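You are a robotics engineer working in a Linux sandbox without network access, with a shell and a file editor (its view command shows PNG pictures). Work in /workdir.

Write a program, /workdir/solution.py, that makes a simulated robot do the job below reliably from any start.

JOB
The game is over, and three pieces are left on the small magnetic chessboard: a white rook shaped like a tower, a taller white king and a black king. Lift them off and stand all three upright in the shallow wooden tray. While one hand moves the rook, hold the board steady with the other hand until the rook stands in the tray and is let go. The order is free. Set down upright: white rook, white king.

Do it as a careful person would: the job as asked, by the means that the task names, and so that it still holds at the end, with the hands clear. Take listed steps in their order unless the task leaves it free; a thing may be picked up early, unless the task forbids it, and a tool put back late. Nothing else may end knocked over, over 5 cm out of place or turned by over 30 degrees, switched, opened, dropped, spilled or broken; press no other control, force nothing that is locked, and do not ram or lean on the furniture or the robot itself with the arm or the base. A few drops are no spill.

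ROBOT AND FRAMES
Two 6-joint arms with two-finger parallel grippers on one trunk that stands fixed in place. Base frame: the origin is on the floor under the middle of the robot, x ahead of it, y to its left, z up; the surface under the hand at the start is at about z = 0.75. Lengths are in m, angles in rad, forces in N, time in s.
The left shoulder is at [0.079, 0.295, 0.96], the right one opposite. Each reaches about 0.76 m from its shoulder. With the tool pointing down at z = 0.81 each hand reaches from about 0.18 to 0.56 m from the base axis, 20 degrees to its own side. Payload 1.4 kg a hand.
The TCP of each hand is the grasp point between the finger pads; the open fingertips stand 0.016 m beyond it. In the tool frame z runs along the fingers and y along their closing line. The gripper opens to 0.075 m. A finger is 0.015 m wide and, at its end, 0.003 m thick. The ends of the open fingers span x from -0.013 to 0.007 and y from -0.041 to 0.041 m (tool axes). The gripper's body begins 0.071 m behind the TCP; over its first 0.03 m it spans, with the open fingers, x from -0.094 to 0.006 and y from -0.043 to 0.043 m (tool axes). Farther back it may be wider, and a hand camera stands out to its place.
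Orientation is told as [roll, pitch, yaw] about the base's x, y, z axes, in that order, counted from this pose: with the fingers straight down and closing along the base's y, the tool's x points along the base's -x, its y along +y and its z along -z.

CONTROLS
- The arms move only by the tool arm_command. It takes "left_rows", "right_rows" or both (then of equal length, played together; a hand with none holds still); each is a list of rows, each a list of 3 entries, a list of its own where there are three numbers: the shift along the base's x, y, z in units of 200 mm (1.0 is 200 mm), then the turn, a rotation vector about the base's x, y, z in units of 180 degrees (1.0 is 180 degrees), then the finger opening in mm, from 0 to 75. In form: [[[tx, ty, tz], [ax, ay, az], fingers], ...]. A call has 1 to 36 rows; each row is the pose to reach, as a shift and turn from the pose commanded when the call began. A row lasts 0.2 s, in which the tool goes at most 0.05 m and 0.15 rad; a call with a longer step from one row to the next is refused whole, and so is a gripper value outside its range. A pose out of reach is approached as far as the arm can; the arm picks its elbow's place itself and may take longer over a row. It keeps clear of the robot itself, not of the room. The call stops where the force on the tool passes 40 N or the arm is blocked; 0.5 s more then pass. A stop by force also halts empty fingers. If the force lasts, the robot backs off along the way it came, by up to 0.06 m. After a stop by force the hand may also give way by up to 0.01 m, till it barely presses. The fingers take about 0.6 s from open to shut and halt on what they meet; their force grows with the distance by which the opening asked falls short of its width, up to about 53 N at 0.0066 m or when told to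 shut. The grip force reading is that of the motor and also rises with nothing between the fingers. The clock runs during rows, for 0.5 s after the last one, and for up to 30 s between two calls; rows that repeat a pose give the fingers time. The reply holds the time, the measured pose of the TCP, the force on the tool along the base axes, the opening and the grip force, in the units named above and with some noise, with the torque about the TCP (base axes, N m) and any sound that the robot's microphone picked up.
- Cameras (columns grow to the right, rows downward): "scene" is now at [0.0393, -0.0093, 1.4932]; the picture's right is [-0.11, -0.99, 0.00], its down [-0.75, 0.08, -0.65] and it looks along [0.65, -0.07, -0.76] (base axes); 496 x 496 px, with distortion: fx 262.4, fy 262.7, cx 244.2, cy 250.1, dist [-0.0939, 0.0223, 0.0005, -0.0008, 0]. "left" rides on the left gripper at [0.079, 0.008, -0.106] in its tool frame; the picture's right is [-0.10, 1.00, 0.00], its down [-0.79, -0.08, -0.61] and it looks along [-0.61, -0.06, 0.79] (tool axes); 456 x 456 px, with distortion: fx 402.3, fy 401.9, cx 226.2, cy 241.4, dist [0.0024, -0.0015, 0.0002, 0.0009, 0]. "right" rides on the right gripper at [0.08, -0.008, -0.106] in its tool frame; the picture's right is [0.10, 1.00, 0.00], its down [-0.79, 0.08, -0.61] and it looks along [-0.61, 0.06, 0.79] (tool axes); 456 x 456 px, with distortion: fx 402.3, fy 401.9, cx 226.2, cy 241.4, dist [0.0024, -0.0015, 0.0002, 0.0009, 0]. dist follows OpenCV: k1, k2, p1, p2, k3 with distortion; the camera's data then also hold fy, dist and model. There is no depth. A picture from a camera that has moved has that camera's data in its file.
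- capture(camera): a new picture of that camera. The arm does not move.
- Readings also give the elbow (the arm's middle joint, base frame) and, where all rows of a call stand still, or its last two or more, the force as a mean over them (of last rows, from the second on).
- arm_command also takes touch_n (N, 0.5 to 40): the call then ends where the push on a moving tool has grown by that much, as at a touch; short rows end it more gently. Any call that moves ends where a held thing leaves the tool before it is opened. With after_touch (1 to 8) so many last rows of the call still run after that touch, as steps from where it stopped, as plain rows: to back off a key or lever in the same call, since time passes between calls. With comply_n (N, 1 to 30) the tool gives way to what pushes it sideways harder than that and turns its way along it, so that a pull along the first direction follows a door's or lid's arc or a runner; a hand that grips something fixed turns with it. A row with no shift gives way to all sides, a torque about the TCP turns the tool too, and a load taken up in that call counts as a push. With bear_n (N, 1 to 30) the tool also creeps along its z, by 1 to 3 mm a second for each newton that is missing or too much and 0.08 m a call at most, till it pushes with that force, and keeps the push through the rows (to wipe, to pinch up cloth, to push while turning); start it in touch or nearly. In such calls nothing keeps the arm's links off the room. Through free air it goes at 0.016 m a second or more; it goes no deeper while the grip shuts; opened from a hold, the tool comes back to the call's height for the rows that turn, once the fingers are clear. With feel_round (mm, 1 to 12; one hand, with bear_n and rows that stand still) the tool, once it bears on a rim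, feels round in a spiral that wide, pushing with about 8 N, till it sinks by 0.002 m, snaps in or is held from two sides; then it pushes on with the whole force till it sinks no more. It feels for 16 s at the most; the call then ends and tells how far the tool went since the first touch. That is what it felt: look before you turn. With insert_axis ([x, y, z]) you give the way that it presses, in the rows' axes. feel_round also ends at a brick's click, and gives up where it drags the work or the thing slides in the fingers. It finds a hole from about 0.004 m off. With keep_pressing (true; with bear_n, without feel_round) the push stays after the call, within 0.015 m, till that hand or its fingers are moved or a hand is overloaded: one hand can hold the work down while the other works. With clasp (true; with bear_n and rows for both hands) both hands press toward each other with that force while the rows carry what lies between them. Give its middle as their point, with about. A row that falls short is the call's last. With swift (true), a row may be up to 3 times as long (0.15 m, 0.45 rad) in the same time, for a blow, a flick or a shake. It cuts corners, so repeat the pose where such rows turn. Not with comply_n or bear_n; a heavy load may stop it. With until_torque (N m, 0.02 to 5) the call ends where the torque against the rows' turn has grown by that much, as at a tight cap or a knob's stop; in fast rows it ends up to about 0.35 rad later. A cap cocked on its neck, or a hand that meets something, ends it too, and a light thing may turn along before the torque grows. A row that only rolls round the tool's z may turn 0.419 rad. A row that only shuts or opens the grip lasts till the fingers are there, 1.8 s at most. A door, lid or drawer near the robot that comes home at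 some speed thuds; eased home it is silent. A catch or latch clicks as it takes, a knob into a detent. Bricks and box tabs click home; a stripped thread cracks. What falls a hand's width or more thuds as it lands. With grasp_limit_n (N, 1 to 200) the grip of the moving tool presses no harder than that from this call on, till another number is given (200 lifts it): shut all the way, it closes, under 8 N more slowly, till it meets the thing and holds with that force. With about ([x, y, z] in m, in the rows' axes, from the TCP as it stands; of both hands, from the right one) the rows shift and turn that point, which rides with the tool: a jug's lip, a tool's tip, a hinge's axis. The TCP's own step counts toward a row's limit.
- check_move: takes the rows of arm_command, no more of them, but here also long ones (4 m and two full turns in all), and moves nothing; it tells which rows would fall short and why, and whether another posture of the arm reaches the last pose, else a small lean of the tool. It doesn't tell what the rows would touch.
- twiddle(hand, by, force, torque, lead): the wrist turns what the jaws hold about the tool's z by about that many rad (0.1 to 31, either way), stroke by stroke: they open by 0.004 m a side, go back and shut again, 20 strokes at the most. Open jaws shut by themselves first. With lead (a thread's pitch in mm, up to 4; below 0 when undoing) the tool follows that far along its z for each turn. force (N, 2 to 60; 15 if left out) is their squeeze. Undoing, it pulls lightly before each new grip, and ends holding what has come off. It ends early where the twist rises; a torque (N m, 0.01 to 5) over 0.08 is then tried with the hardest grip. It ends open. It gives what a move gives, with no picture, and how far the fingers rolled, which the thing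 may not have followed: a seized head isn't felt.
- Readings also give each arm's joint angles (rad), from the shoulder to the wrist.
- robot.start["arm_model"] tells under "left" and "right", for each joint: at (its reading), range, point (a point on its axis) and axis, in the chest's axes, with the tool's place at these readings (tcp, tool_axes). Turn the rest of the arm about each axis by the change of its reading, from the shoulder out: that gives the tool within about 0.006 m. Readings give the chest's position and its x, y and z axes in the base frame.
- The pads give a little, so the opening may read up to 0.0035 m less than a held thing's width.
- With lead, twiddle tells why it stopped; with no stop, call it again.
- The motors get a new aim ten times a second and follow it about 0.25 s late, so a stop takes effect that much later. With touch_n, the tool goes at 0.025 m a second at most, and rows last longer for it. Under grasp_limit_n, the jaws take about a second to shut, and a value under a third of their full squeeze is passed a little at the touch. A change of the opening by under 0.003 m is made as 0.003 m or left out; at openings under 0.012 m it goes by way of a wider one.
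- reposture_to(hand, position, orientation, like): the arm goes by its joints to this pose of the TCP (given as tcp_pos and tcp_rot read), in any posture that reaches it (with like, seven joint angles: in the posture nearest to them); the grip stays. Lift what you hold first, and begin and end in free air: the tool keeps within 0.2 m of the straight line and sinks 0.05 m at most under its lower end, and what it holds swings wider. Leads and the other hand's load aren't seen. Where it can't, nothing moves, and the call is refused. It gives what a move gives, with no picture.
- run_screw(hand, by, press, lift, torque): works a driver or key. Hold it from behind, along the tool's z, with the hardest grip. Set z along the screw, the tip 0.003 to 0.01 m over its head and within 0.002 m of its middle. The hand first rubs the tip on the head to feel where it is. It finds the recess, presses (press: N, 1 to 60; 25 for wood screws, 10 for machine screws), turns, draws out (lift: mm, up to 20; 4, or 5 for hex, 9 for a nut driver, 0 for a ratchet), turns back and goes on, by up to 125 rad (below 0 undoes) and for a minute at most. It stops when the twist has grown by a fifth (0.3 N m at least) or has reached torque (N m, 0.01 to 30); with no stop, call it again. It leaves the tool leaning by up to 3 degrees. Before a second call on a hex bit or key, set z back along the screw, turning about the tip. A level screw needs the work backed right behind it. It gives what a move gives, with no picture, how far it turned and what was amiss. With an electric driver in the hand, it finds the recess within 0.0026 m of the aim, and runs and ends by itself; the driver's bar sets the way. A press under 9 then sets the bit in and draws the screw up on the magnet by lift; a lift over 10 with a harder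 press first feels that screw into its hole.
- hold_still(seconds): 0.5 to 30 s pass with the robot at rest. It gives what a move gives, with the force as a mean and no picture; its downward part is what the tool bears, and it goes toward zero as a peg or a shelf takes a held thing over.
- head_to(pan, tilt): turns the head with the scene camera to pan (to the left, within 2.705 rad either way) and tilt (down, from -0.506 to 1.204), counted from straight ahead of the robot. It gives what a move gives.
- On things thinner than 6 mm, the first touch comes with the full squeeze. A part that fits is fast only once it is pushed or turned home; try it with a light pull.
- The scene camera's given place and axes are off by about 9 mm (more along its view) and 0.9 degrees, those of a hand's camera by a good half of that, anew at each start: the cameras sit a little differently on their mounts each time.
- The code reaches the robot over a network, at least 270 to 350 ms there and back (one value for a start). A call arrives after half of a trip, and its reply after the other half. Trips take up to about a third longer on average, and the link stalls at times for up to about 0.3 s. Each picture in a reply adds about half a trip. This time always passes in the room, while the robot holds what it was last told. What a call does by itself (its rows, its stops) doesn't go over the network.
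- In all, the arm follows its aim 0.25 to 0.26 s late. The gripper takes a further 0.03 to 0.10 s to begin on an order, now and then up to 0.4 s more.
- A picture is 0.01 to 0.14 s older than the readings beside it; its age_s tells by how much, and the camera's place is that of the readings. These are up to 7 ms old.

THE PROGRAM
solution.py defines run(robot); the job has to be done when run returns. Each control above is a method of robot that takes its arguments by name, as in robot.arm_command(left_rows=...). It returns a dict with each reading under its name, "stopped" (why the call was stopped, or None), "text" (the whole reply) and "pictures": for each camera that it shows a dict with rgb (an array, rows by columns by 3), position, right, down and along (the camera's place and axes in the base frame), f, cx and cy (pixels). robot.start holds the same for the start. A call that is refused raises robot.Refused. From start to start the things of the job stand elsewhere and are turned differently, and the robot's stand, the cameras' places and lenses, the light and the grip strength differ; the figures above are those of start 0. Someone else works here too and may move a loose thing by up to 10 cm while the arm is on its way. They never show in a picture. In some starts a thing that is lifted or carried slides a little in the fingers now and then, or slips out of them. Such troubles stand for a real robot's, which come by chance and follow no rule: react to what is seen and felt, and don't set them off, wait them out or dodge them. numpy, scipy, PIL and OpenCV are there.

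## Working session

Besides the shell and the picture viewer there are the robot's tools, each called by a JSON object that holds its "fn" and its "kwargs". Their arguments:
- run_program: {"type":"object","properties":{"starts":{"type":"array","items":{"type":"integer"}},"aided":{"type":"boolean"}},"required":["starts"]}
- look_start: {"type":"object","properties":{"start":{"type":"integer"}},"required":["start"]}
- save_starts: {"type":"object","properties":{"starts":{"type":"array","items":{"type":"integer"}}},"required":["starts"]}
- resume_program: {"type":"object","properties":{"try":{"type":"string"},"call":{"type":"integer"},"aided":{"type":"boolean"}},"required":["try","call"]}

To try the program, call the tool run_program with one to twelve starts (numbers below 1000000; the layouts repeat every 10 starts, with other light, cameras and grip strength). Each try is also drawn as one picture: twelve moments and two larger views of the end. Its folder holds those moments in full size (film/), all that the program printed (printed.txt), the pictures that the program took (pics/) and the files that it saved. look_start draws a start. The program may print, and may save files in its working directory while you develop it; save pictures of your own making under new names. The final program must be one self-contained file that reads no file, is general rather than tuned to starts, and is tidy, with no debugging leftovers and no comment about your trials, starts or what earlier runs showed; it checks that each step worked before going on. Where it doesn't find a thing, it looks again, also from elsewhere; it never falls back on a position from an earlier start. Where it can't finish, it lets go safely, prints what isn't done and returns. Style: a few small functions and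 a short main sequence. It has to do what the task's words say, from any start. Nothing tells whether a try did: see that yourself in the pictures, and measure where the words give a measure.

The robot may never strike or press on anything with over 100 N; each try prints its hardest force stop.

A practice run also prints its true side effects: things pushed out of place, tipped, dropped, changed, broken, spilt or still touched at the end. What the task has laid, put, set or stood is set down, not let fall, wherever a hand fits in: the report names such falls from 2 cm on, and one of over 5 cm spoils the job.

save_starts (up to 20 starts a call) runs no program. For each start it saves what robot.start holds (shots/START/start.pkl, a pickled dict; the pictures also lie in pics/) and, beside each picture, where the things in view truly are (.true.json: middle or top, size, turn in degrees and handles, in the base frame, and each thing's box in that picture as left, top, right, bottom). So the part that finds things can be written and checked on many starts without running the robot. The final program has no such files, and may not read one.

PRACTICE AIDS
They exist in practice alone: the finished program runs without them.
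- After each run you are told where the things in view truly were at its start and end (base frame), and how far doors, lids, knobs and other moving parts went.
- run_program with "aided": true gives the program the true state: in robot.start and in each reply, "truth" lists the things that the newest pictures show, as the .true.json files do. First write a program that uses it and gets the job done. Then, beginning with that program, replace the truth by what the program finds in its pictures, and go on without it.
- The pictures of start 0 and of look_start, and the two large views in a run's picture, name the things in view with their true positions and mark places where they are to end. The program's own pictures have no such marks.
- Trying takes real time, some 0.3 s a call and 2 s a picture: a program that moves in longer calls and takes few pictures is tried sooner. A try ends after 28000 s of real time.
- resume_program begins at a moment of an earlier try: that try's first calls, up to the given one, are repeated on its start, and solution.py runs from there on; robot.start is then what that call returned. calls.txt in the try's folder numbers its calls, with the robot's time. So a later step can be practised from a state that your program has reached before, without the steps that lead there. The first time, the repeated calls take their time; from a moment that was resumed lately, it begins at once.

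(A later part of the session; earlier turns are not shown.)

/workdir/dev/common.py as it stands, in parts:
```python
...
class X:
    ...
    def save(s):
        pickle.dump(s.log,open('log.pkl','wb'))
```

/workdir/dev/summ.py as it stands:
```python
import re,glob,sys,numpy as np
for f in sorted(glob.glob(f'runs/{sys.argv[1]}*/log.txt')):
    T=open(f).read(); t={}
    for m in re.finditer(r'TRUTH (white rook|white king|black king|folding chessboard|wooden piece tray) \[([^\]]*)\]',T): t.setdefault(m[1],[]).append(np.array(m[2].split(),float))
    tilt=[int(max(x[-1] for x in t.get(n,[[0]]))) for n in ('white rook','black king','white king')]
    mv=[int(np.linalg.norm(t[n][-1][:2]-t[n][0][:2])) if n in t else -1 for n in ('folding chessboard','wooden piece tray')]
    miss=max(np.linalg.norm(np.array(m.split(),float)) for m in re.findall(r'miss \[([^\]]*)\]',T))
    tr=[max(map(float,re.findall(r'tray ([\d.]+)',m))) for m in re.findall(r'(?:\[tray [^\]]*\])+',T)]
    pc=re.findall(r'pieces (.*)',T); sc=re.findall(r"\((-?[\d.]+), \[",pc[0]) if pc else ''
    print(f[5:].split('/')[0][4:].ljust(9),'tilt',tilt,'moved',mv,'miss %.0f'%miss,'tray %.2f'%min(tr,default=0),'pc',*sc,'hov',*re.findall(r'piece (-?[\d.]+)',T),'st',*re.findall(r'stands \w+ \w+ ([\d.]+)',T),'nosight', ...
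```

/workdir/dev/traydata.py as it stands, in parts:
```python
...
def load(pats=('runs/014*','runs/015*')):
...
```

{"fn": "run_program", "kwargs": {"starts": [428,406,122,133,415,150,429,37,422,421,136], "aided": true}}

```text
start 428: the program ran to its end; ended at 312 s after 124 calls; force stops 0; side effects: none; picture: runs/032_start428/film.png
truly, at the start (base frame, m): folding chessboard middle [0.516, 0.1, 0.755], turned -90.0 degrees; piece tray top [0.343, -0.052, 0.754], turned -71.0 degrees; white king middle [0.542, 0.077, 0.773], turned -90.0 degrees; wooden piece tray middle [0.343, -0.052, 0.757], turned -71.0 degrees; white serial lead middle [0.537, -0.178, 0.755]; clock lever middle [0.458, -0.32, 0.8], turned to 3.5 degrees (shut -4.0, open 4.0); chess clock middle [0.445, -0.32, 0.773], turned -90.0 degrees; white jack plug middle [0.515, -0.264, 0.754], turned 9.0 degrees; grey serial plug middle [0.606, -0.098, 0.766], turned -47.0 degrees; beige serial lead middle [0.608, -0.134, 0.754]; yellow gender changer middle [0.637, -0.07, 0.766], turned -47.0 degrees; far chessboard half middle [0.585, 0.1, 0.758], turned to -0.0 degrees (shut 180.0, open 0.0); thin wire offcut middle [0.64, 0.014, 0.75]; round power plug middle [0.679, -0.004, 0.814], turned -90.0 degrees; beige serial plug middle [0.661, -0.042, 0.761], turned -90.0 degrees; relay board middle [0.673, -0.108, 0.758], turned -110.0 degrees
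truly, at the end (base frame, m): white rook middle [0.496, 0.046, 0.77], turned -98.0 degrees; folding chessboard middle [0.516, 0.1, 0.755], turned -90.0 degrees; piece tray top [0.343, -0.052, 0.754], turned -71.0 degrees; black king middle [0.542, 0.046, 0.773], turned -90.0 degrees; white king middle [0.542, 0.077, 0.773], turned -90.0 degrees; clock lever middle [0.458, -0.32, 0.8], turned to 3.5 degrees (shut -4.0, open 4.0); clock start and pause key middle [0.415, -0.302, 0.767], slid to -0.0 (shut 0.0, open 0.002); clock plus one minute key middle [0.415, -0.326, 0.767], slid to -0.0 (shut 0.0, open 0.002); clock reset key middle [0.415, -0.35, 0.767], slid to -0.0 (shut 0.0, open 0.002); chess clock middle [0.445, -0.32, 0.773], turned -90.0 degrees; white jack plug middle [0.515, -0.264, 0.754], turned 9.0 degrees; wooden piece tray middle [0.343, -0.052, 0.757], turned -71.0 degrees; white serial lead middle [0.537, -0.178, 0.755]; carton lid middle [0.598, 0.424, 0.833], turned to -0.0 degrees (shut 0.0, open 150.0); tester ping key middle [0.597, -0.284, 0.777], slid to -0.0 (shut 0.0, open 0.002); tester clear key middle [0.597, -0.326, 0.777], slid to -0.0 (shut 0.0, open 0.002)
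truly, parts that move: clock lever turns from -4 (shut) to 4 (open) degrees: 3.5 at the start, 3.5 to 3.5 on the way, 3.5 at the end; far chessboard half turns from 180 (shut) to 0 (open) degrees: -0 at the start, -0 to -0 on the way, -0 at the end; carton lid turns from 0 (shut) to 150 (open) degrees: -0 at the start, -0 to -0 on the way, -0 at the end; clock start and pause key slides from 0 (shut) to 2 (open) mm: -0 at the start, -0 to -0 on the way, -0 at the end; clock plus one minute key slides from 0 (shut) to 2 (open) mm: -0 at the start, -0 to -0 on the way, -0 at the end; clock reset key slides from 0 (shut) to 2 (open) mm: -0 at the start, -0 to -0 on the way, -0 at the end; tester ping key slides from 0 (shut) to 2 (open) mm: -0 at the start, -0 to -0 on the way, -0 at the end; tester clear key slides from 0 (shut) to 2 (open) mm: -0 at the start, -0 to -0 on the way, -0 at the end
white rook: the left camera cannot make out the board
white rook: the left camera cannot make out the board
white rook: the left camera cannot make out the board
white rook: the left camera cannot make out the board
black king: the left camera cannot make out the board
black king: the left camera cannot make out the board
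black king: the left camera cannot make out the board
black king: the left camera cannot make out the board
white king: the left camera cannot make out the board
white king: the left camera cannot make out the board
white king: the left camera cannot make out the board
white king: the left camera cannot make out the board
Not seen standing in the tray: white rook, black king, white king

start 406: the program ran to its end; ended at 252 s after 112 calls; force stops 0; side effects: none; picture: runs/032_start406/film.png
truly, at the start (base frame, m): folding chessboard middle [0.566, 0.1, 0.755], turned -90.0 degrees; piece tray top [0.349, -0.046, 0.754], turned -162.0 degrees; wooden piece tray middle [0.349, -0.046, 0.757], turned -162.0 degrees; clock start and pause key middle [0.465, -0.302, 0.767], slid to -0.0 (shut 0.0, open 0.002); clock lever middle [0.508, -0.32, 0.8], turned to 3.5 degrees (shut -4.0, open 4.0); clock plus one minute key middle [0.465, -0.326, 0.767], slid to -0.0 (shut 0.0, open 0.002); chess clock middle [0.495, -0.32, 0.773], turned -90.0 degrees; clock reset key middle [0.465, -0.35, 0.767], slid to -0.0 (shut 0.0, open 0.002); far chessboard half middle [0.635, 0.1, 0.758], turned to -0.0 degrees (shut 180.0, open 0.0); white serial lead middle [0.587, -0.178, 0.755]; white jack plug middle [0.565, -0.264, 0.754], turned 9.0 degrees; carton lid middle [0.649, 0.424, 0.833], turned to -0.0 degrees (shut 0.0, open 150.0); white carton middle [0.649, 0.43, 0.791], turned -90.0 degrees; beige serial lead middle [0.658, -0.134, 0.754]; grey serial plug middle [0.656, -0.098, 0.766], turned -47.0 degrees; thin wire offcut middle [0.69, 0.014, 0.75]
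truly, at the end (base frame, m): white rook middle [0.376, -0.037, 0.763], turned -97.0 degrees; folding chessboard middle [0.568, 0.097, 0.755], turned -91.0 degrees; piece tray top [0.349, -0.046, 0.754], turned -161.0 degrees; black king middle [0.351, -0.047, 0.766], turned -119.0 degrees; white king middle [0.324, -0.059, 0.766], turned -120.0 degrees; clock start and pause key middle [0.465, -0.302, 0.767], slid to -0.0 (shut 0.0, open 0.002); clock lever middle [0.508, -0.32, 0.8], turned to 3.5 degrees (shut -4.0, open 4.0); clock reset key middle [0.465, -0.35, 0.767], slid to -0.0 (shut 0.0, open 0.002); chess clock middle [0.495, -0.32, 0.773], turned -90.0 degrees; wooden piece tray middle [0.349, -0.046, 0.757], turned -161.0 degrees; white jack plug middle [0.565, -0.264, 0.754], turned 9.0 degrees; white serial lead middle [0.587, -0.178, 0.755]; kitchen scale tare button middle [0.469, -0.575, 0.769], slid to -0.0 (shut 0.0, open 0.002); carton lid middle [0.649, 0.424, 0.833], turned to -0.0 degrees (shut 0.0, open 150.0); tester ping key middle [0.647, -0.284, 0.777], slid to -0.0 (shut 0.0, open 0.002); kitchen scale middle [0.555, -0.52, 0.759], turned -90.0 degrees
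truly, parts that move: clock start and pause key slides from 0 (shut) to 2 (open) mm: -0 at the start, -0 to -0 on the way, -0 at the end; clock lever turns from -4 (shut) to 4 (open) degrees: 3.5 at the start, 3.5 to 3.5 on the way, 3.5 at the end; clock plus one minute key slides from 0 (shut) to 2 (open) mm: -0 at the start, -0 to -0 on the way, -0 at the end; clock reset key slides from 0 (shut) to 2 (open) mm: -0 at the start, -0 to -0 on the way, -0 at the end; far chessboard half turns from 180 (shut) to 0 (open) degrees: -0 at the start, -0 to -0 on the way, -0 at the end; carton lid turns from 0 (shut) to 150 (open) degrees: -0 at the start, -0 to -0 on the way, -0 at the end; kitchen scale tare button slides from 0 (shut) to 2 (open) mm: -0 at the start, -0 to -0 on the way, -0 at the end; tester ping key slides from 0 (shut) to 2 (open) mm: -0 at the start, -0 to -0 on the way, -0 at the end
All three pieces stand in the tray.

start 122: the program ran to its end; ended at 239 s after 108 calls; force stops 0; side effects: none; picture: runs/032_start122/film.png
truly, at the start (base frame, m): white rook middle [0.596, -0.004, 0.77], turned -98.0 degrees; folding chessboard middle [0.616, 0.05, 0.755], turned -90.0 degrees; piece tray top [0.49, 0.021, 0.754], turned -36.0 degrees; black king middle [0.642, -0.004, 0.773], turned -90.0 degrees; white king middle [0.642, 0.027, 0.773], turned -90.0 degrees; wooden piece tray middle [0.49, 0.021, 0.757], turned -36.0 degrees; clock reset key middle [0.515, -0.4, 0.767], slid to -0.0 (shut 0.0, open 0.002); clock plus one minute key middle [0.515, -0.376, 0.767], slid to -0.0 (shut 0.0, open 0.002); clock start and pause key middle [0.515, -0.352, 0.767], slid to -0.0 (shut 0.0, open 0.002); clock lever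 middle [0.558, -0.37, 0.8], turned to 3.5 degrees (shut -4.0, open 4.0); chess clock middle [0.545, -0.37, 0.773], turned -90.0 degrees; kitchen scale tare button middle [0.519, -0.625, 0.769], slid to -0.0 (shut 0.0, open 0.002); kitchen scale middle [0.605, -0.57, 0.759], turned -90.0 degrees
truly, at the end (base frame, m): white rook middle [0.514, 0.005, 0.763], turned -94.0 degrees; folding chessboard middle [0.62, 0.047, 0.755], turned -92.0 degrees; piece tray top [0.49, 0.021, 0.754], turned -36.0 degrees; black king middle [0.492, 0.021, 0.766], turned -79.0 degrees; white king middle [0.467, 0.037, 0.766], turned -101.0 degrees; clock reset key middle [0.515, -0.4, 0.767], slid to -0.0 (shut 0.0, open 0.002); clock lever middle [0.558, -0.37, 0.8], turned to 3.5 degrees (shut -4.0, open 4.0); chess clock middle [0.545, -0.37, 0.773], turned -90.0 degrees; white jack plug middle [0.615, -0.314, 0.754], turned 9.0 degrees; wooden piece tray middle [0.49, 0.021, 0.757], turned -36.0 degrees; white serial lead middle [0.637, -0.228, 0.755]; carton lid middle [0.699, 0.374, 0.833], turned to -0.0 degrees (shut 0.0, open 150.0); mug middle [0.56, 0.61, 0.797], turned 110.0 degrees; tester clear key middle [0.697, -0.376, 0.777], slid to -0.0 (shut 0.0, open 0.002); white carton middle [0.699, 0.38, 0.791], turned -90.0 degrees
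truly, parts that move: clock reset key slides from 0 (shut) to 2 (open) mm: -0 at the start, -0 to -0 on the way, -0 at the end; clock plus one minute key slides from 0 (shut) to 2 (open) mm: -0 at the start, -0 to -0 on the way, -0 at the end; clock start and pause key slides from 0 (shut) to 2 (open) mm: -0 at the start, -0 to -0 on the way, -0 at the end; clock lever turns from -4 (shut) to 4 (open) degrees: 3.5 at the start, 3.5 to 3.5 on the way, 3.5 at the end; kitchen scale tare button slides from 0 (shut) to 2 (open) mm: -0 at the start, -0 to -0 on the way, -0 at the end; carton lid turns from 0 (shut) to 150 (open) degrees: -0 at the start, -0 to -0 on the way, -0 at the end; tester ping key slides from 0 (shut) to 2 (open) mm: -0 at the start, -0 to -0 on the way, -0 at the end; tester clear key slides from 0 (shut) to 2 (open) mm: -0 at the start, -0 to -0 on the way, -0 at the end
All three pieces stand in the tray.

start 133: the program ran to its end; ended at 260 s after 122 calls; force stops 0; side effects: none; picture: runs/032_start133/film.png
truly, at the start (base frame, m): white rook middle [0.646, -0.004, 0.77], turned -98.0 degrees; folding chessboard middle [0.666, 0.05, 0.755], turned -90.0 degrees; piece tray top [0.513, 0.01, 0.754], turned -131.0 degrees; black king middle [0.692, -0.004, 0.773], turned -90.0 degrees; white king middle [0.692, 0.027, 0.773], turned -90.0 degrees; wooden piece tray middle [0.513, 0.01, 0.757], turned -131.0 degrees; chess clock middle [0.595, -0.37, 0.773], turned -90.0 degrees; white serial lead middle [0.687, -0.228, 0.755]
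truly, at the end (base frame, m): white rook middle [0.534, 0.032, 0.763], turned -89.0 degrees; folding chessboard middle [0.672, 0.048, 0.755], turned -90.0 degrees; piece tray top [0.513, 0.01, 0.754], turned -130.0 degrees; black king middle [0.515, 0.009, 0.766], turned -81.0 degrees; white king middle [0.496, -0.014, 0.766], turned -63.0 degrees; clock start and pause key middle [0.565, -0.352, 0.767], slid to -0.0 (shut 0.0, open 0.002); clock plus one minute key middle [0.565, -0.376, 0.767], slid to -0.0 (shut 0.0, open 0.002); clock reset key middle [0.565, -0.4, 0.767], slid to -0.0 (shut 0.0, open 0.002); clock lever middle [0.608, -0.37, 0.8], turned to 3.5 degrees (shut -4.0, open 4.0); chess clock middle [0.595, -0.37, 0.773], turned -90.0 degrees; wooden piece tray middle [0.513, 0.01, 0.757], turned -130.0 degrees; white jack plug middle [0.665, -0.314, 0.754], turned 9.0 degrees; white serial lead middle [0.687, -0.228, 0.755]
truly, parts that move: clock lever turns from -4 (shut) to 4 (open) degrees: 3.5 at the start, 3.5 to 3.5 on the way, 3.5 at the end; far chessboard half turns from 180 (shut) to 0 (open) degrees: -0 at the start, -0 to -0 on the way, -0 at the end; clock start and pause key slides from 0 (shut) to 2 (open) mm: -0 at the start, -0 to -0 on the way, -0 at the end; clock plus one minute key slides from 0 (shut) to 2 (open) mm: -0 at the start, -0 to -0 on the way, -0 at the end; clock reset key slides from 0 (shut) to 2 (open) mm: -0 at the start, -0 to -0 on the way, -0 at the end; carton lid turns from 0 (shut) to 150 (open) degrees: -0 at the start, -0 to -0 on the way, -0 at the end
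All three pieces stand in the tray.

start 415: the program ran to its end; ended at 238 s after 105 calls; force stops 0; side effects: none; picture: runs/032_start415/film.png
truly, at the start (base frame, m): white rook middle [0.496, -0.004, 0.77], turned -98.0 degrees; folding chessboard middle [0.516, 0.05, 0.755], turned -90.0 degrees; piece tray top [0.337, -0.188, 0.754], turned -70.0 degrees; black king middle [0.542, -0.004, 0.773], turned -90.0 degrees; white king middle [0.542, 0.027, 0.773], turned -90.0 degrees; wooden piece tray middle [0.337, -0.188, 0.757], turned -70.0 degrees; clock start and pause key middle [0.415, -0.352, 0.767], slid to -0.0 (shut 0.0, open 0.002); clock lever middle [0.458, -0.37, 0.8], turned to 3.5 degrees (shut -4.0, open 4.0); clock plus one minute key middle [0.415, -0.376, 0.767], slid to -0.0 (shut 0.0, open 0.002); white serial lead middle [0.537, -0.228, 0.755]; chess clock middle [0.445, -0.37, 0.773], turned -90.0 degrees; far chessboard half middle [0.585, 0.05, 0.758], turned to -0.0 degrees (shut 180.0, open 0.0); grey serial plug middle [0.606, -0.148, 0.766], turned -47.0 degrees; beige serial lead middle [0.608, -0.184, 0.754]; yellow gender changer middle [0.637, -0.12, 0.766], turned -47.0 degrees; thin wire offcut middle [0.64, -0.036, 0.75]
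truly, at the end (base frame, m): white rook middle [0.33, -0.159, 0.763], turned -102.0 degrees; folding chessboard middle [0.518, 0.053, 0.755], turned -91.0 degrees; piece tray top [0.337, -0.188, 0.754], turned -70.0 degrees; black king middle [0.338, -0.186, 0.766], turned -98.0 degrees; white king middle [0.348, -0.215, 0.766], turned -94.0 degrees; clock start and pause key middle [0.415, -0.352, 0.767], slid to -0.0 (shut 0.0, open 0.002); clock lever middle [0.458, -0.37, 0.8], turned to 3.5 degrees (shut -4.0, open 4.0); clock plus one minute key middle [0.415, -0.376, 0.767], slid to -0.0 (shut 0.0, open 0.002); wooden piece tray middle [0.337, -0.188, 0.757], turned -70.0 degrees; clock reset key middle [0.415, -0.4, 0.767], slid to -0.0 (shut 0.0, open 0.002); chess clock middle [0.445, -0.37, 0.773], turned -90.0 degrees; white jack plug middle [0.515, -0.314, 0.754], turned 9.0 degrees; white serial lead middle [0.537, -0.228, 0.755]; carton lid middle [0.599, 0.374, 0.833], turned to -0.0 degrees (shut 0.0, open 150.0); tester ping key middle [0.597, -0.334, 0.777], slid to -0.0 (shut 0.0, open 0.002); tester clear key middle [0.597, -0.376, 0.777], slid to -0.0 (shut 0.0, open 0.002)
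truly, parts that move: clock start and pause key slides from 0 (shut) to 2 (open) mm: -0 at the start, -0 to -0 on the way, -0 at the end; clock lever turns from -4 (shut) to 4 (open) degrees: 3.5 at the start, 3.5 to 3.5 on the way, 3.5 at the end; clock plus one minute key slides from 0 (shut) to 2 (open) mm: -0 at the start, -0 to -0 on the way, -0 at the end; far chessboard half turns from 180 (shut) to 0 (open) degrees: -0 at the start, -0 to -0 on the way, -0 at the end; carton lid turns from 0 (shut) to 150 (open) degrees: -0 at the start, -0 to -0 on the way, -0 at the end; clock reset key slides from 0 (shut) to 2 (open) mm: -0 at the start, -0 to -0 on the way, -0 at the end; tester ping key slides from 0 (shut) to 2 (open) mm: -0 at the start, -0 to -0 on the way, -0 at the end; tester clear key slides from 0 (shut) to 2 (open) mm: -0 at the start, -0 to -0 on the way, -0 at the end
All three pieces stand in the tray.

start 150: the program ran to its end; ended at 240 s after 111 calls; force stops 0; side effects: none; picture: runs/032_start150/film.png
truly, at the start (base frame, m): folding chessboard middle [0.566, 0.1, 0.755], turned -90.0 degrees; piece tray top [0.436, -0.004, 0.754], turned 105.0 degrees; white king middle [0.592, 0.077, 0.773], turned -90.0 degrees; wooden piece tray middle [0.436, -0.004, 0.757], turned 105.0 degrees; clock start and pause key middle [0.465, -0.302, 0.767], slid to -0.0 (shut 0.0, open 0.002); clock lever middle [0.508, -0.32, 0.8], turned to 3.5 degrees (shut -4.0, open 4.0); clock plus one minute key middle [0.465, -0.326, 0.767], slid to -0.0 (shut 0.0, open 0.002); chess clock middle [0.495, -0.32, 0.773], turned -90.0 degrees; clock reset key middle [0.465, -0.35, 0.767], slid to -0.0 (shut 0.0, open 0.002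); white serial lead middle [0.587, -0.178, 0.755]; far chessboard half middle [0.635, 0.1, 0.758], turned to -0.0 degrees (shut 180.0, open 0.0); carton lid middle [0.649, 0.424, 0.833], turned to -0.0 degrees (shut 0.0, open 150.0); beige serial lead middle [0.658, -0.134, 0.754]; grey serial plug middle [0.656, -0.098, 0.766], turned -47.0 degrees; yellow gender changer middle [0.687, -0.07, 0.766], turned -47.0 degrees; white carton middle [0.649, 0.43, 0.791], turned -90.0 degrees
truly, at the end (base frame, m): white rook middle [0.431, 0.019, 0.763], turned -99.0 degrees; folding chessboard middle [0.568, 0.1, 0.755], turned -91.0 degrees; piece tray top [0.436, -0.004, 0.754], turned 105.0 degrees; black king middle [0.438, -0.011, 0.766], turned -125.0 degrees; white king middle [0.446, -0.032, 0.766], turned -126.0 degrees; clock start and pause key middle [0.465, -0.302, 0.767], slid to -0.0 (shut 0.0, open 0.002); clock plus one minute key middle [0.465, -0.326, 0.767], slid to -0.0 (shut 0.0, open 0.002); clock lever middle [0.508, -0.32, 0.8], turned to 3.5 degrees (shut -4.0, open 4.0); clock reset key middle [0.465, -0.35, 0.767], slid to -0.0 (shut 0.0, open 0.002); chess clock middle [0.495, -0.32, 0.773], turned -90.0 degrees; white serial lead middle [0.587, -0.178, 0.755]; carton lid middle [0.649, 0.424, 0.833], turned to -0.0 degrees (shut 0.0, open 150.0); wooden piece tray middle [0.436, -0.004, 0.757], turned 105.0 degrees; tester ping key middle [0.647, -0.284, 0.777], slid to -0.0 (shut 0.0, open 0.002); kitchen scale middle [0.555, -0.52, 0.759], turned -90.0 degrees; serial link tester middle [0.662, -0.299, 0.763], turned -90.0 degrees
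truly, parts that move: clock start and pause key slides from 0 (shut) to 2 (open) mm: -0 at the start, -0 to -0 on the way, -0 at the end; clock lever turns from -4 (shut) to 4 (open) degrees: 3.5 at the start, 3.5 to 3.5 on the way, 3.5 at the end; clock plus one minute key slides from 0 (shut) to 2 (open) mm: -0 at the start, -0 to -0 on the way, -0 at the end; clock reset key slides from 0 (shut) to 2 (open) mm: -0 at the start, -0 to -0 on the way, -0 at the end; far chessboard half turns from 180 (shut) to 0 (open) degrees: -0 at the start, -0 to -0 on the way, -0 at the end; carton lid turns from 0 (shut) to 150 (open) degrees: -0 at the start, -0 to -0 on the way, -0 at the end; tester ping key slides from 0 (shut) to 2 (open) mm: -0 at the start, -0 to -0 on the way, -0 at the end; tester clear key slides from 0 (shut) to 2 (open) mm: -0 at the start, -0 to -0 on the way, -0 at the end
All three pieces stand in the tray.

start 429: the program ran to its end; ended at 245 s after 108 calls; force stops 0; side effects: none; picture: runs/032_start429/film.png
truly, at the start (base frame, m): white rook middle [0.596, -0.004, 0.77], turned -98.0 degrees; folding chessboard middle [0.616, 0.05, 0.755], turned -90.0 degrees; piece tray top [0.442, -0.038, 0.754], turned 128.0 degrees; black king middle [0.642, -0.004, 0.773], turned -90.0 degrees; white king middle [0.642, 0.027, 0.773], turned -90.0 degrees; wooden piece tray middle [0.442, -0.038, 0.757], turned 128.0 degrees; clock start and pause key middle [0.515, -0.352, 0.767], slid to -0.0 (shut 0.0, open 0.002); clock lever middle [0.558, -0.37, 0.8], turned to 3.5 degrees (shut -4.0, open 4.0); chess clock middle [0.545, -0.37, 0.773], turned -90.0 degrees; far chessboard half middle [0.685, 0.05, 0.758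], turned to -0.0 degrees (shut 180.0, open 0.0); carton lid middle [0.699, 0.374, 0.833], turned to -0.0 degrees (shut 0.0, open 150.0); white serial lead middle [0.637, -0.228, 0.755]; white carton middle [0.699, 0.38, 0.791], turned -90.0 degrees
truly, at the end (base frame, m): white rook middle [0.461, -0.064, 0.763], turned -99.0 degrees; folding chessboard middle [0.62, 0.045, 0.755], turned -90.0 degrees; piece tray top [0.442, -0.038, 0.754], turned 128.0 degrees; black king middle [0.446, -0.039, 0.766], turned -80.0 degrees; white king middle [0.424, -0.014, 0.766], turned -109.0 degrees; clock start and pause key middle [0.515, -0.352, 0.767], slid to -0.0 (shut 0.0, open 0.002); clock plus one minute key middle [0.515, -0.376, 0.767], slid to -0.0 (shut 0.0, open 0.002); clock reset key middle [0.515, -0.4, 0.767], slid to -0.0 (shut 0.0, open 0.002); clock lever middle [0.558, -0.37, 0.8], turned to 3.5 degrees (shut -4.0, open 4.0); chess clock middle [0.545, -0.37, 0.773], turned -90.0 degrees; wooden piece tray middle [0.442, -0.038, 0.757], turned 128.0 degrees; white serial lead middle [0.637, -0.228, 0.755]; carton lid middle [0.699, 0.374, 0.833], turned to -0.0 degrees (shut 0.0, open 150.0); mug middle [0.56, 0.61, 0.797], turned 110.0 degrees; kitchen scale tare button middle [0.519, -0.625, 0.769], slid to -0.0 (shut 0.0, open 0.002); white carton middle [0.699, 0.38, 0.791], turned -90.0 degrees
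truly, parts that move: clock start and pause key slides from 0 (shut) to 2 (open) mm: -0 at the start, -0 to -0 on the way, -0 at the end; clock lever turns from -4 (shut) to 4 (open) degrees: 3.5 at the start, 3.5 to 3.5 on the way, 3.5 at the end; far chessboard half turns from 180 (shut) to 0 (open) degrees: -0 at the start, -0 to -0 on the way, -0 at the end; carton lid turns from 0 (shut) to 150 (open) degrees: -0 at the start, -0 to -0 on the way, -0 at the end; clock plus one minute key slides from 0 (shut) to 2 (open) mm: -0 at the start, -0 to -0 on the way, -0 at the end; tester ping key slides from 0 (shut) to 2 (open) mm: -0 at the start, -0 to -0 on the way, -0 at the end; tester clear key slides from 0 (shut) to 2 (open) mm: -0 at the start, -0 to -0 on the way, -0 at the end; clock reset key slides from 0 (shut) to 2 (open) mm: -0 at the start, -0 to -0 on the way, -0 at the end
All three pieces stand in the tray.

start 37: the program ran to its end; ended at 250 s after 114 calls; force stops 0; side effects: none; picture: runs/032_start37/film.png
truly, at the start (base frame, m): white rook middle [0.496, 0.096, 0.77], turned -98.0 degrees; folding chessboard middle [0.516, 0.15, 0.755], turned -90.0 degrees; piece tray top [0.326, -0.02, 0.754], turned -95.0 degrees; black king middle [0.542, 0.096, 0.773], turned -90.0 degrees; white king middle [0.542, 0.127, 0.773], turned -90.0 degrees; wooden piece tray middle [0.326, -0.02, 0.757], turned -95.0 degrees; far chessboard half middle [0.585, 0.15, 0.758], turned to -0.0 degrees (shut 180.0, open 0.0); clock start and pause key middle [0.415, -0.252, 0.767], slid to -0.0 (shut 0.0, open 0.002); clock lever middle [0.458, -0.27, 0.8], turned to 3.5 degrees (shut -4.0, open 4.0); clock plus one minute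 key middle [0.415, -0.276, 0.767], slid to -0.0 (shut 0.0, open 0.002); chess clock middle [0.445, -0.27, 0.773], turned -90.0 degrees; clock reset key middle [0.415, -0.3, 0.767], slid to -0.0 (shut 0.0, open 0.002); white serial lead middle [0.537, -0.128, 0.755]; thin wire offcut middle [0.64, 0.064, 0.75]; round power plug middle [0.679, 0.046, 0.814], turned -90.0 degrees; grey serial plug middle [0.606, -0.048, 0.766], turned -47.0 degrees
truly, at the end (base frame, m): white rook middle [0.33, 0.01, 0.763], turned -90.0 degrees; folding chessboard middle [0.52, 0.151, 0.755], turned -90.0 degrees; piece tray top [0.326, -0.02, 0.754], turned -95.0 degrees; black king middle [0.326, -0.018, 0.766], turned -131.0 degrees; white king middle [0.325, -0.048, 0.766], turned -123.0 degrees; clock lever middle [0.458, -0.27, 0.8], turned to 3.5 degrees (shut -4.0, open 4.0); clock reset key middle [0.415, -0.3, 0.767], slid to -0.0 (shut 0.0, open 0.002); clock plus one minute key middle [0.415, -0.276, 0.767], slid to -0.0 (shut 0.0, open 0.002); clock start and pause key middle [0.415, -0.252, 0.767], slid to -0.0 (shut 0.0, open 0.002); chess clock middle [0.445, -0.27, 0.773], turned -90.0 degrees; kitchen scale middle [0.505, -0.47, 0.759], turned -90.0 degrees; tester clear key middle [0.597, -0.276, 0.777], slid to -0.0 (shut 0.0, open 0.002); wooden piece tray middle [0.326, -0.02, 0.757], turned -95.0 degrees; white serial lead middle [0.537, -0.128, 0.755]; carton lid middle [0.599, 0.474, 0.833], turned to -0.0 degrees (shut 0.0, open 150.0); serial link tester middle [0.612, -0.249, 0.763], turned -90.0 degrees
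truly, parts that move: far chessboard half turns from 180 (shut) to 0 (open) degrees: -0 at the start, -0 to -0 on the way, -0 at the end; clock start and pause key slides from 0 (shut) to 2 (open) mm: -0 at the start, -0 to -0 on the way, -0 at the end; clock lever turns from -4 (shut) to 4 (open) degrees: 3.5 at the start, 3.5 to 3.5 on the way, 3.5 at the end; clock plus one minute key slides from 0 (shut) to 2 (open) mm: -0 at the start, -0 to -0 on the way, -0 at the end; clock reset key slides from 0 (shut) to 2 (open) mm: -0 at the start, -0 to -0 on the way, -0 at the end; carton lid turns from 0 (shut) to 150 (open) degrees: -0 at the start, -0 to -0 on the way, -0 at the end; tester clear key slides from 0 (shut) to 2 (open) mm: -0 at the start, -0 to -0 on the way, -0 at the end; tester ping key slides from 0 (shut) to 2 (open) mm: -0 at the start, -0 to -0 on the way, -0 at the end
All three pieces stand in the tray.

start 422: the program ran to its end; ended at 242 s after 107 calls; force stops 0; side effects: none; picture: runs/032_start422/film.png
truly, at the start (base frame, m): white rook middle [0.596, -0.004, 0.77], turned -98.0 degrees; folding chessboard middle [0.616, 0.05, 0.755], turned -90.0 degrees; piece tray top [0.49, 0.021, 0.754], turned -36.0 degrees; black king middle [0.642, -0.004, 0.773], turned -90.0 degrees; white king middle [0.642, 0.027, 0.773], turned -90.0 degrees; wooden piece tray middle [0.49, 0.021, 0.757], turned -36.0 degrees; clock start and pause key middle [0.515, -0.352, 0.767], slid to -0.0 (shut 0.0, open 0.002); clock lever middle [0.558, -0.37, 0.8], turned to 3.5 degrees (shut -4.0, open 4.0); chess clock middle [0.545, -0.37, 0.773], turned -90.0 degrees; white serial lead middle [0.637, -0.228, 0.755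]; beige serial lead middle [0.708, -0.184, 0.754]; grey serial plug middle [0.706, -0.148, 0.766], turned -47.0 degrees; yellow gender changer middle [0.737, -0.12, 0.766], turned -47.0 degrees; far chessboard half middle [0.685, 0.05, 0.758], turned to -0.0 degrees (shut 180.0, open 0.0); thin wire offcut middle [0.74, -0.036, 0.75]
truly, at the end (base frame, m): white rook middle [0.514, 0.007, 0.763], turned -91.0 degrees; folding chessboard middle [0.621, 0.049, 0.755], turned -90.0 degrees; piece tray top [0.49, 0.021, 0.754], turned -36.0 degrees; black king middle [0.493, 0.022, 0.766], turned -82.0 degrees; white king middle [0.466, 0.037, 0.766], turned -97.0 degrees; clock plus one minute key middle [0.515, -0.376, 0.767], slid to -0.0 (shut 0.0, open 0.002); clock reset key middle [0.515, -0.4, 0.767], slid to -0.0 (shut 0.0, open 0.002); clock lever middle [0.558, -0.37, 0.8], turned to 3.5 degrees (shut -4.0, open 4.0); chess clock middle [0.545, -0.37, 0.773], turned -90.0 degrees; white jack plug middle [0.615, -0.314, 0.754], turned 9.0 degrees; wooden piece tray middle [0.49, 0.021, 0.757], turned -36.0 degrees; white serial lead middle [0.637, -0.228, 0.755]; carton lid middle [0.699, 0.374, 0.833], turned to -0.0 degrees (shut 0.0, open 150.0); mug middle [0.56, 0.61, 0.797], turned 110.0 degrees; tester clear key middle [0.697, -0.376, 0.777], slid to -0.0 (shut 0.0, open 0.002); white carton middle [0.699, 0.38, 0.791], turned -90.0 degrees
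truly, parts that move: clock start and pause key slides from 0 (shut) to 2 (open) mm: -0 at the start, -0 to -0 on the way, -0 at the end; clock lever turns from -4 (shut) to 4 (open) degrees: 3.5 at the start, 3.5 to 3.5 on the way, 3.5 at the end; far chessboard half turns from 180 (shut) to 0 (open) degrees: -0 at the start, -0 to -0 on the way, -0 at the end; carton lid turns from 0 (shut) to 150 (open) degrees: -0 at the start, -0 to -0 on the way, -0 at the end; clock plus one minute key slides from 0 (shut) to 2 (open) mm: -0 at the start, -0 to -0 on the way, -0 at the end; clock reset key slides from 0 (shut) to 2 (open) mm: -0 at the start, -0 to -0 on the way, -0 at the end; tester ping key slides from 0 (shut) to 2 (open) mm: -0 at the start, -0 to -0 on the way, -0 at the end; tester clear key slides from 0 (shut) to 2 (open) mm: -0 at the start, -0 to -0 on the way, -0 at the end
All three pieces stand in the tray.

start 421: the program ran to its end; ended at 399 s after 150 calls; force stops 0; side effects: none; picture: runs/032_start421/film.png
truly, at the start (base frame, m): white rook middle [0.646, 0.096, 0.77], turned -98.0 degrees; folding chessboard middle [0.666, 0.15, 0.755], turned -90.0 degrees; piece tray top [0.478, -0.063, 0.754], turned -158.0 degrees; black king middle [0.692, 0.096, 0.773], turned -90.0 degrees; white king middle [0.692, 0.127, 0.773], turned -90.0 degrees; wooden piece tray middle [0.478, -0.063, 0.757], turned -158.0 degrees; far chessboard half middle [0.735, 0.15, 0.758], turned to -0.0 degrees (shut 180.0, open 0.0); chess clock middle [0.595, -0.27, 0.773], turned -90.0 degrees
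truly, at the end (base frame, m): folding chessboard middle [0.678, 0.146, 0.755], turned -92.0 degrees; piece tray top [0.478, -0.063, 0.754], turned -158.0 degrees; black king middle [0.507, -0.053, 0.766], turned -110.0 degrees; white king middle [0.479, -0.064, 0.766], turned -113.0 degrees; clock reset key middle [0.565, -0.3, 0.767], slid to -0.0 (shut 0.0, open 0.002); clock plus one minute key middle [0.565, -0.276, 0.767], slid to -0.0 (shut 0.0, open 0.002); clock start and pause key middle [0.565, -0.252, 0.767], slid to -0.0 (shut 0.0, open 0.002); clock lever middle [0.608, -0.27, 0.8], turned to 3.5 degrees (shut -4.0, open 4.0); chess clock middle [0.595, -0.27, 0.773], turned -90.0 degrees; wooden piece tray middle [0.478, -0.063, 0.757], turned -158.0 degrees; kitchen scale tare button middle [0.569, -0.525, 0.769], slid to -0.0 (shut 0.0, open 0.002); white jack plug middle [0.665, -0.214, 0.754], turned 9.0 degrees; kitchen scale middle [0.655, -0.47, 0.759], turned -90.0 degrees
truly, parts that move: far chessboard half turns from 180 (shut) to 0 (open) degrees: -0 at the start, -0 to -0 on the way, -0 at the end; clock lever turns from -4 (shut) to 4 (open) degrees: 3.5 at the start, 3.5 to 3.5 on the way, 3.5 at the end; clock reset key slides from 0 (shut) to 2 (open) mm: -0 at the start, -0 to -0 on the way, -0 at the end; clock plus one minute key slides from 0 (shut) to 2 (open) mm: -0 at the start, -0 to -0 on the way, -0 at the end; clock start and pause key slides from 0 (shut) to 2 (open) mm: -0 at the start, -0 to -0 on the way, -0 at the end; carton lid turns from 0 (shut) to 150 (open) degrees: -0 at the start, -0 to -0 on the way, -0 at the end; tester ping key slides from 0 (shut) to 2 (open) mm: -0 at the start, -0 to -0 on the way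, -0 at the end; kitchen scale tare button slides from 0 (shut) to 2 (open) mm: -0 at the start, -0 to -0 on the way, -0 at the end
white rook: the white rook is not where it was
white rook: the white rook is not to be seen on the board
white rook: the white rook is not where it was
white rook: the white rook is not where it was
Not seen standing in the tray: white rook

start 136: the program ran to its end; ended at 246 s after 112 calls; force stops 0; side effects: none; picture: runs/032_start136/film.png
truly, at the start (base frame, m): white rook middle [0.546, 0.046, 0.77], turned -98.0 degrees; folding chessboard middle [0.566, 0.1, 0.755], turned -90.0 degrees; piece tray top [0.349, -0.046, 0.754], turned -162.0 degrees; black king middle [0.592, 0.046, 0.773], turned -90.0 degrees; white king middle [0.592, 0.077, 0.773], turned -90.0 degrees; wooden piece tray middle [0.349, -0.046, 0.757], turned -162.0 degrees; clock start and pause key middle [0.465, -0.302, 0.767], slid to -0.0 (shut 0.0, open 0.002); clock lever middle [0.508, -0.32, 0.8], turned to 3.5 degrees (shut -4.0, open 4.0); clock plus one minute key middle [0.465, -0.326, 0.767], slid to -0.0 (shut 0.0, open 0.002); chess clock middle [0.495, -0.32, 0.773], turned -90.0 degrees; white serial lead middle [0.587, -0.178, 0.755]; far chessboard half middle [0.635, 0.1, 0.758], turned to -0.0 degrees (shut 180.0, open 0.0); grey serial plug middle [0.656, -0.098, 0.766], turned -47.0 degrees; beige serial lead middle [0.658, -0.134, 0.754]; yellow gender changer middle [0.687, -0.07, 0.766], turned -47.0 degrees
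truly, at the end (base frame, m): white rook middle [0.375, -0.04, 0.763], turned -99.0 degrees; folding chessboard middle [0.569, 0.099, 0.755], turned -90.0 degrees; piece tray top [0.349, -0.046, 0.754], turned -161.0 degrees; black king middle [0.349, -0.046, 0.766], turned -132.0 degrees; white king middle [0.323, -0.056, 0.766], turned -138.0 degrees; clock start and pause key middle [0.465, -0.302, 0.767], slid to -0.0 (shut 0.0, open 0.002); clock lever middle [0.508, -0.32, 0.8], turned to 3.5 degrees (shut -4.0, open 4.0); clock reset key middle [0.465, -0.35, 0.767], slid to -0.0 (shut 0.0, open 0.002); chess clock middle [0.495, -0.32, 0.773], turned -90.0 degrees; wooden piece tray middle [0.349, -0.046, 0.757], turned -161.0 degrees; white serial lead middle [0.587, -0.178, 0.755]; carton lid middle [0.649, 0.424, 0.833], turned to -0.0 degrees (shut 0.0, open 150.0); tester ping key middle [0.647, -0.284, 0.777], slid to -0.0 (shut 0.0, open 0.002); kitchen scale middle [0.555, -0.52, 0.759], turned -90.0 degrees; serial link tester middle [0.662, -0.299, 0.763], turned -90.0 degrees; white carton middle [0.649, 0.43, 0.791], turned -90.0 degrees
truly, parts that move: clock start and pause key slides from 0 (shut) to 2 (open) mm: -0 at the start, -0 to -0 on the way, -0 at the end; clock lever turns from -4 (shut) to 4 (open) degrees: 3.5 at the start, 3.5 to 3.5 on the way, 3.5 at the end; clock plus one minute key slides from 0 (shut) to 2 (open) mm: -0 at the start, -0 to -0 on the way, -0 at the end; far chessboard half turns from 180 (shut) to 0 (open) degrees: -0 at the start, -0 to -0 on the way, -0 at the end; carton lid turns from 0 (shut) to 150 (open) degrees: -0 at the start, -0 to -0 on the way, -0 at the end; clock reset key slides from 0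 (shut) to 2 (open) mm: -0 at the start, -0 to -0 on the way, -0 at the end; tester ping key slides from 0 (shut) to 2 (open) mm: -0 at the start, -0 to -0 on the way, -0 at the end; tester clear key slides from 0 (shut) to 2 (open) mm: -0 at the start, -0 to -0 on the way, -0 at the end
All three pieces stand in the tray.
```

```bash
cd /workdir; python3 dev/summ.py 032 | cut -c1-210; grep -E "tips|fit" runs/032_start428/log.txt | head -6; grep -h tips runs/0{28,32}*/log.txt | awk '{print $2}' | sort -n | uniq | head -12 | tr '\n' ' '; echo; grep -E "pieces|piece |PICK|TROUBLE" runs/032_start421/log.txt | cut -c1-200; python3 - <<'E'
import pickle,numpy as np
from PIL import Image
D=pickle.load(open('runs/032_start428/debug.pkl','rb'))
L=[d['picture']['rgb'] for d in D if d['camera']=='left'][:4]
L=[pickle.load(open('shots/428/start.pkl','rb'))['pictures']['left']['rgb']]+L[:2]+[L[3]]
D=pickle.load(open('runs/032_start421/debug.pkl','rb'))
M=[d['picture']['rgb'] for d in D if d.get('tag','').startswith('inspect') and 'seen' in d][:2]+[d['picture']['rgb'] for d in D if d.get('tag','')=='approach/pick'][:2]
Image.fromarray(np.vstack([np.hstack([x[::-1,::-1] for x in Z]) for Z in (L,M)])).save('/tmp/a.png')
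E
```

```text
start122  tilt [1, 0, 1] moved [4, 0] miss 5 tray 0.69 pc 1.01 0.26 0.42 hov 0.97 0.25 1.11 st 0.73 0.94 0.82 0.95 0.96 0.77 nosight 0 npress 4
start133  tilt [0, 3, 2] moved [6, 0] miss 7 tray 0.74 pc 0.85 0.3 0.94 hov 0.81 0.28 1.04 st 0.95 0.95 0.65 0.66 1.0 0.84 nosight 0 npress 5
start136  tilt [1, 1, 1] moved [2, 0] miss 5 tray 0.71 pc 0.89 0.24 0.97 hov 1.04 0.31 1.11 st 0.95 1.0 0.71 0.86 1.0 0.79 nosight 0 npress 4
start150  tilt [1, 2, 2] moved [2, 0] miss 5 tray 0.69 pc 0.69 0.23 0.65 hov 0.5 0.27 1.05 st 0.62 1.0 0.72 0.87 1.0 0.73 nosight 0 npress 4
start37   tilt [1, 1, 1] moved [4, 0] miss 6 tray 0.69 pc 0.63 0.24 0.63 hov 0.91 0.3 1.03 st 0.56 1.0 0.79 0.88 1.0 0.71 nosight 0 npress 4
start406  tilt [1, 1, 1] moved [4, 0] miss 5 tray 0.69 pc 0.74 0.3 0.73 hov 0.82 0.37 1.05 st 0.57 1.0 0.77 0.82 1.0 0.77 nosight 0 npress 4
start415  tilt [2, 1, 1] moved [3, 0] miss 5 tray 0.66 pc 0.99 0.22 0.42 hov 0.92 0.03 0.92 st 0.75 1.0 0.67 0.77 0.96 0.49 nosight 0 npress 4
start421  tilt [0, 1, 1] moved [12, 0] miss 10 tray 0.72 pc 0.36 0.17 0.49 hov -0.36 -0.44 -0.46 0.44 0.89 st 1.0 0.84 0.92 0.75 nosight 0 npress 5 white rook the white rook is not where it was white rook the w
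start422  tilt [1, 1, 1] moved [4, 0] miss 6 tray 0.75 pc 0.95 0.29 0.9 hov 1.04 0.27 0.99 st 0.83 0.99 0.85 0.95 0.96 0.86 nosight 0 npress 4
start428  tilt [0, 0, 0] moved [0, 0] miss 7 tray 0.00 pc hov st nosight 36 npress 0 white rook the left camera cannot make out the board white rook the left camera cannot make out the board white rook the left
start429  tilt [1, 1, 1] moved [5, 0] miss 5 tray 0.64 pc 1.04 0.26 0.6 hov 1.06 0.19 1.11 st 0.75 0.98 0.87 0.77 0.96 0.83 nosight 0 npress 4
tips 0.991 [ 0.1  1.4 -0.1 -1.4]
[fit 0.00][fit 0.47][fit 0.44][fit 0.44]   no sight of board
[fit 0.42][recount] 1 -1[fit 0.48][fit 0.48][fit 0.48][fit 0.48][fit 0.48]   no sight of board
[fit 0.13][fit 0.46][fit 0.46][fit 0.46]   no sight of board
[fit 0.00][fit 0.43][fit 0.44][fit 0.44]   no sight of board
[fit 0.00][fit 0.48][fit 0.48][fit 0.48]   no sight of board
0.925 0.959 0.963 0.976 0.977 0.981 0.983 0.986 0.988 0.989 0.99 0.991 
   TRUTH wooden piece tray [ 478.  -63.  757. -158.    0.]
pieces {'white rook': (0.36, [-54.4, -54.0]), 'black king': (0.17, [-8.4, -54.0]), 'white king': (0.49, [-7.6, -22.8])} [1.02, 1.02]
PICK white rook right 55.0
   piece -0.36 [5.6 3.2 0. ]
TROUBLE white rook the white rook is not where it was
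pieces {'white king': (0.6, [-7.6, -23.2]), 'black king': (0.17, [-8.4, -54.0]), 'white rook': (0.1, [-54.8, -52.8])} [0.76, 0.87]
TROUBLE white rook the white rook is not to be seen on the board
pieces {'white rook': (0.45, [-54.0, -54.0]), 'black king': (0.14, [-8.8, -54.0]), 'white king': (0.52, [-7.2, -23.2])} [1.11, 1.11]
PICK white rook right 56.0
   piece -0.44 [5.  3.6 0. ]
TROUBLE white rook the white rook is not where it was
pieces {'white king': (0.63, [-7.2, -23.2]), 'black king': (0.14, [-8.4, -54.0]), 'white rook': (0.46, [-54.4, -54.0])} [1.11, 1.23]
PICK white rook right 56.0
   piece -0.46 [1.6 4.8 0. ]
TROUBLE white rook the white rook is not where it was
PICK black king left 48.0
   piece 0.44 [ 1.8 -0.6  0. ]
PICK white king left 48.0
   piece 0.89 [0.6 0.  0. ]
```

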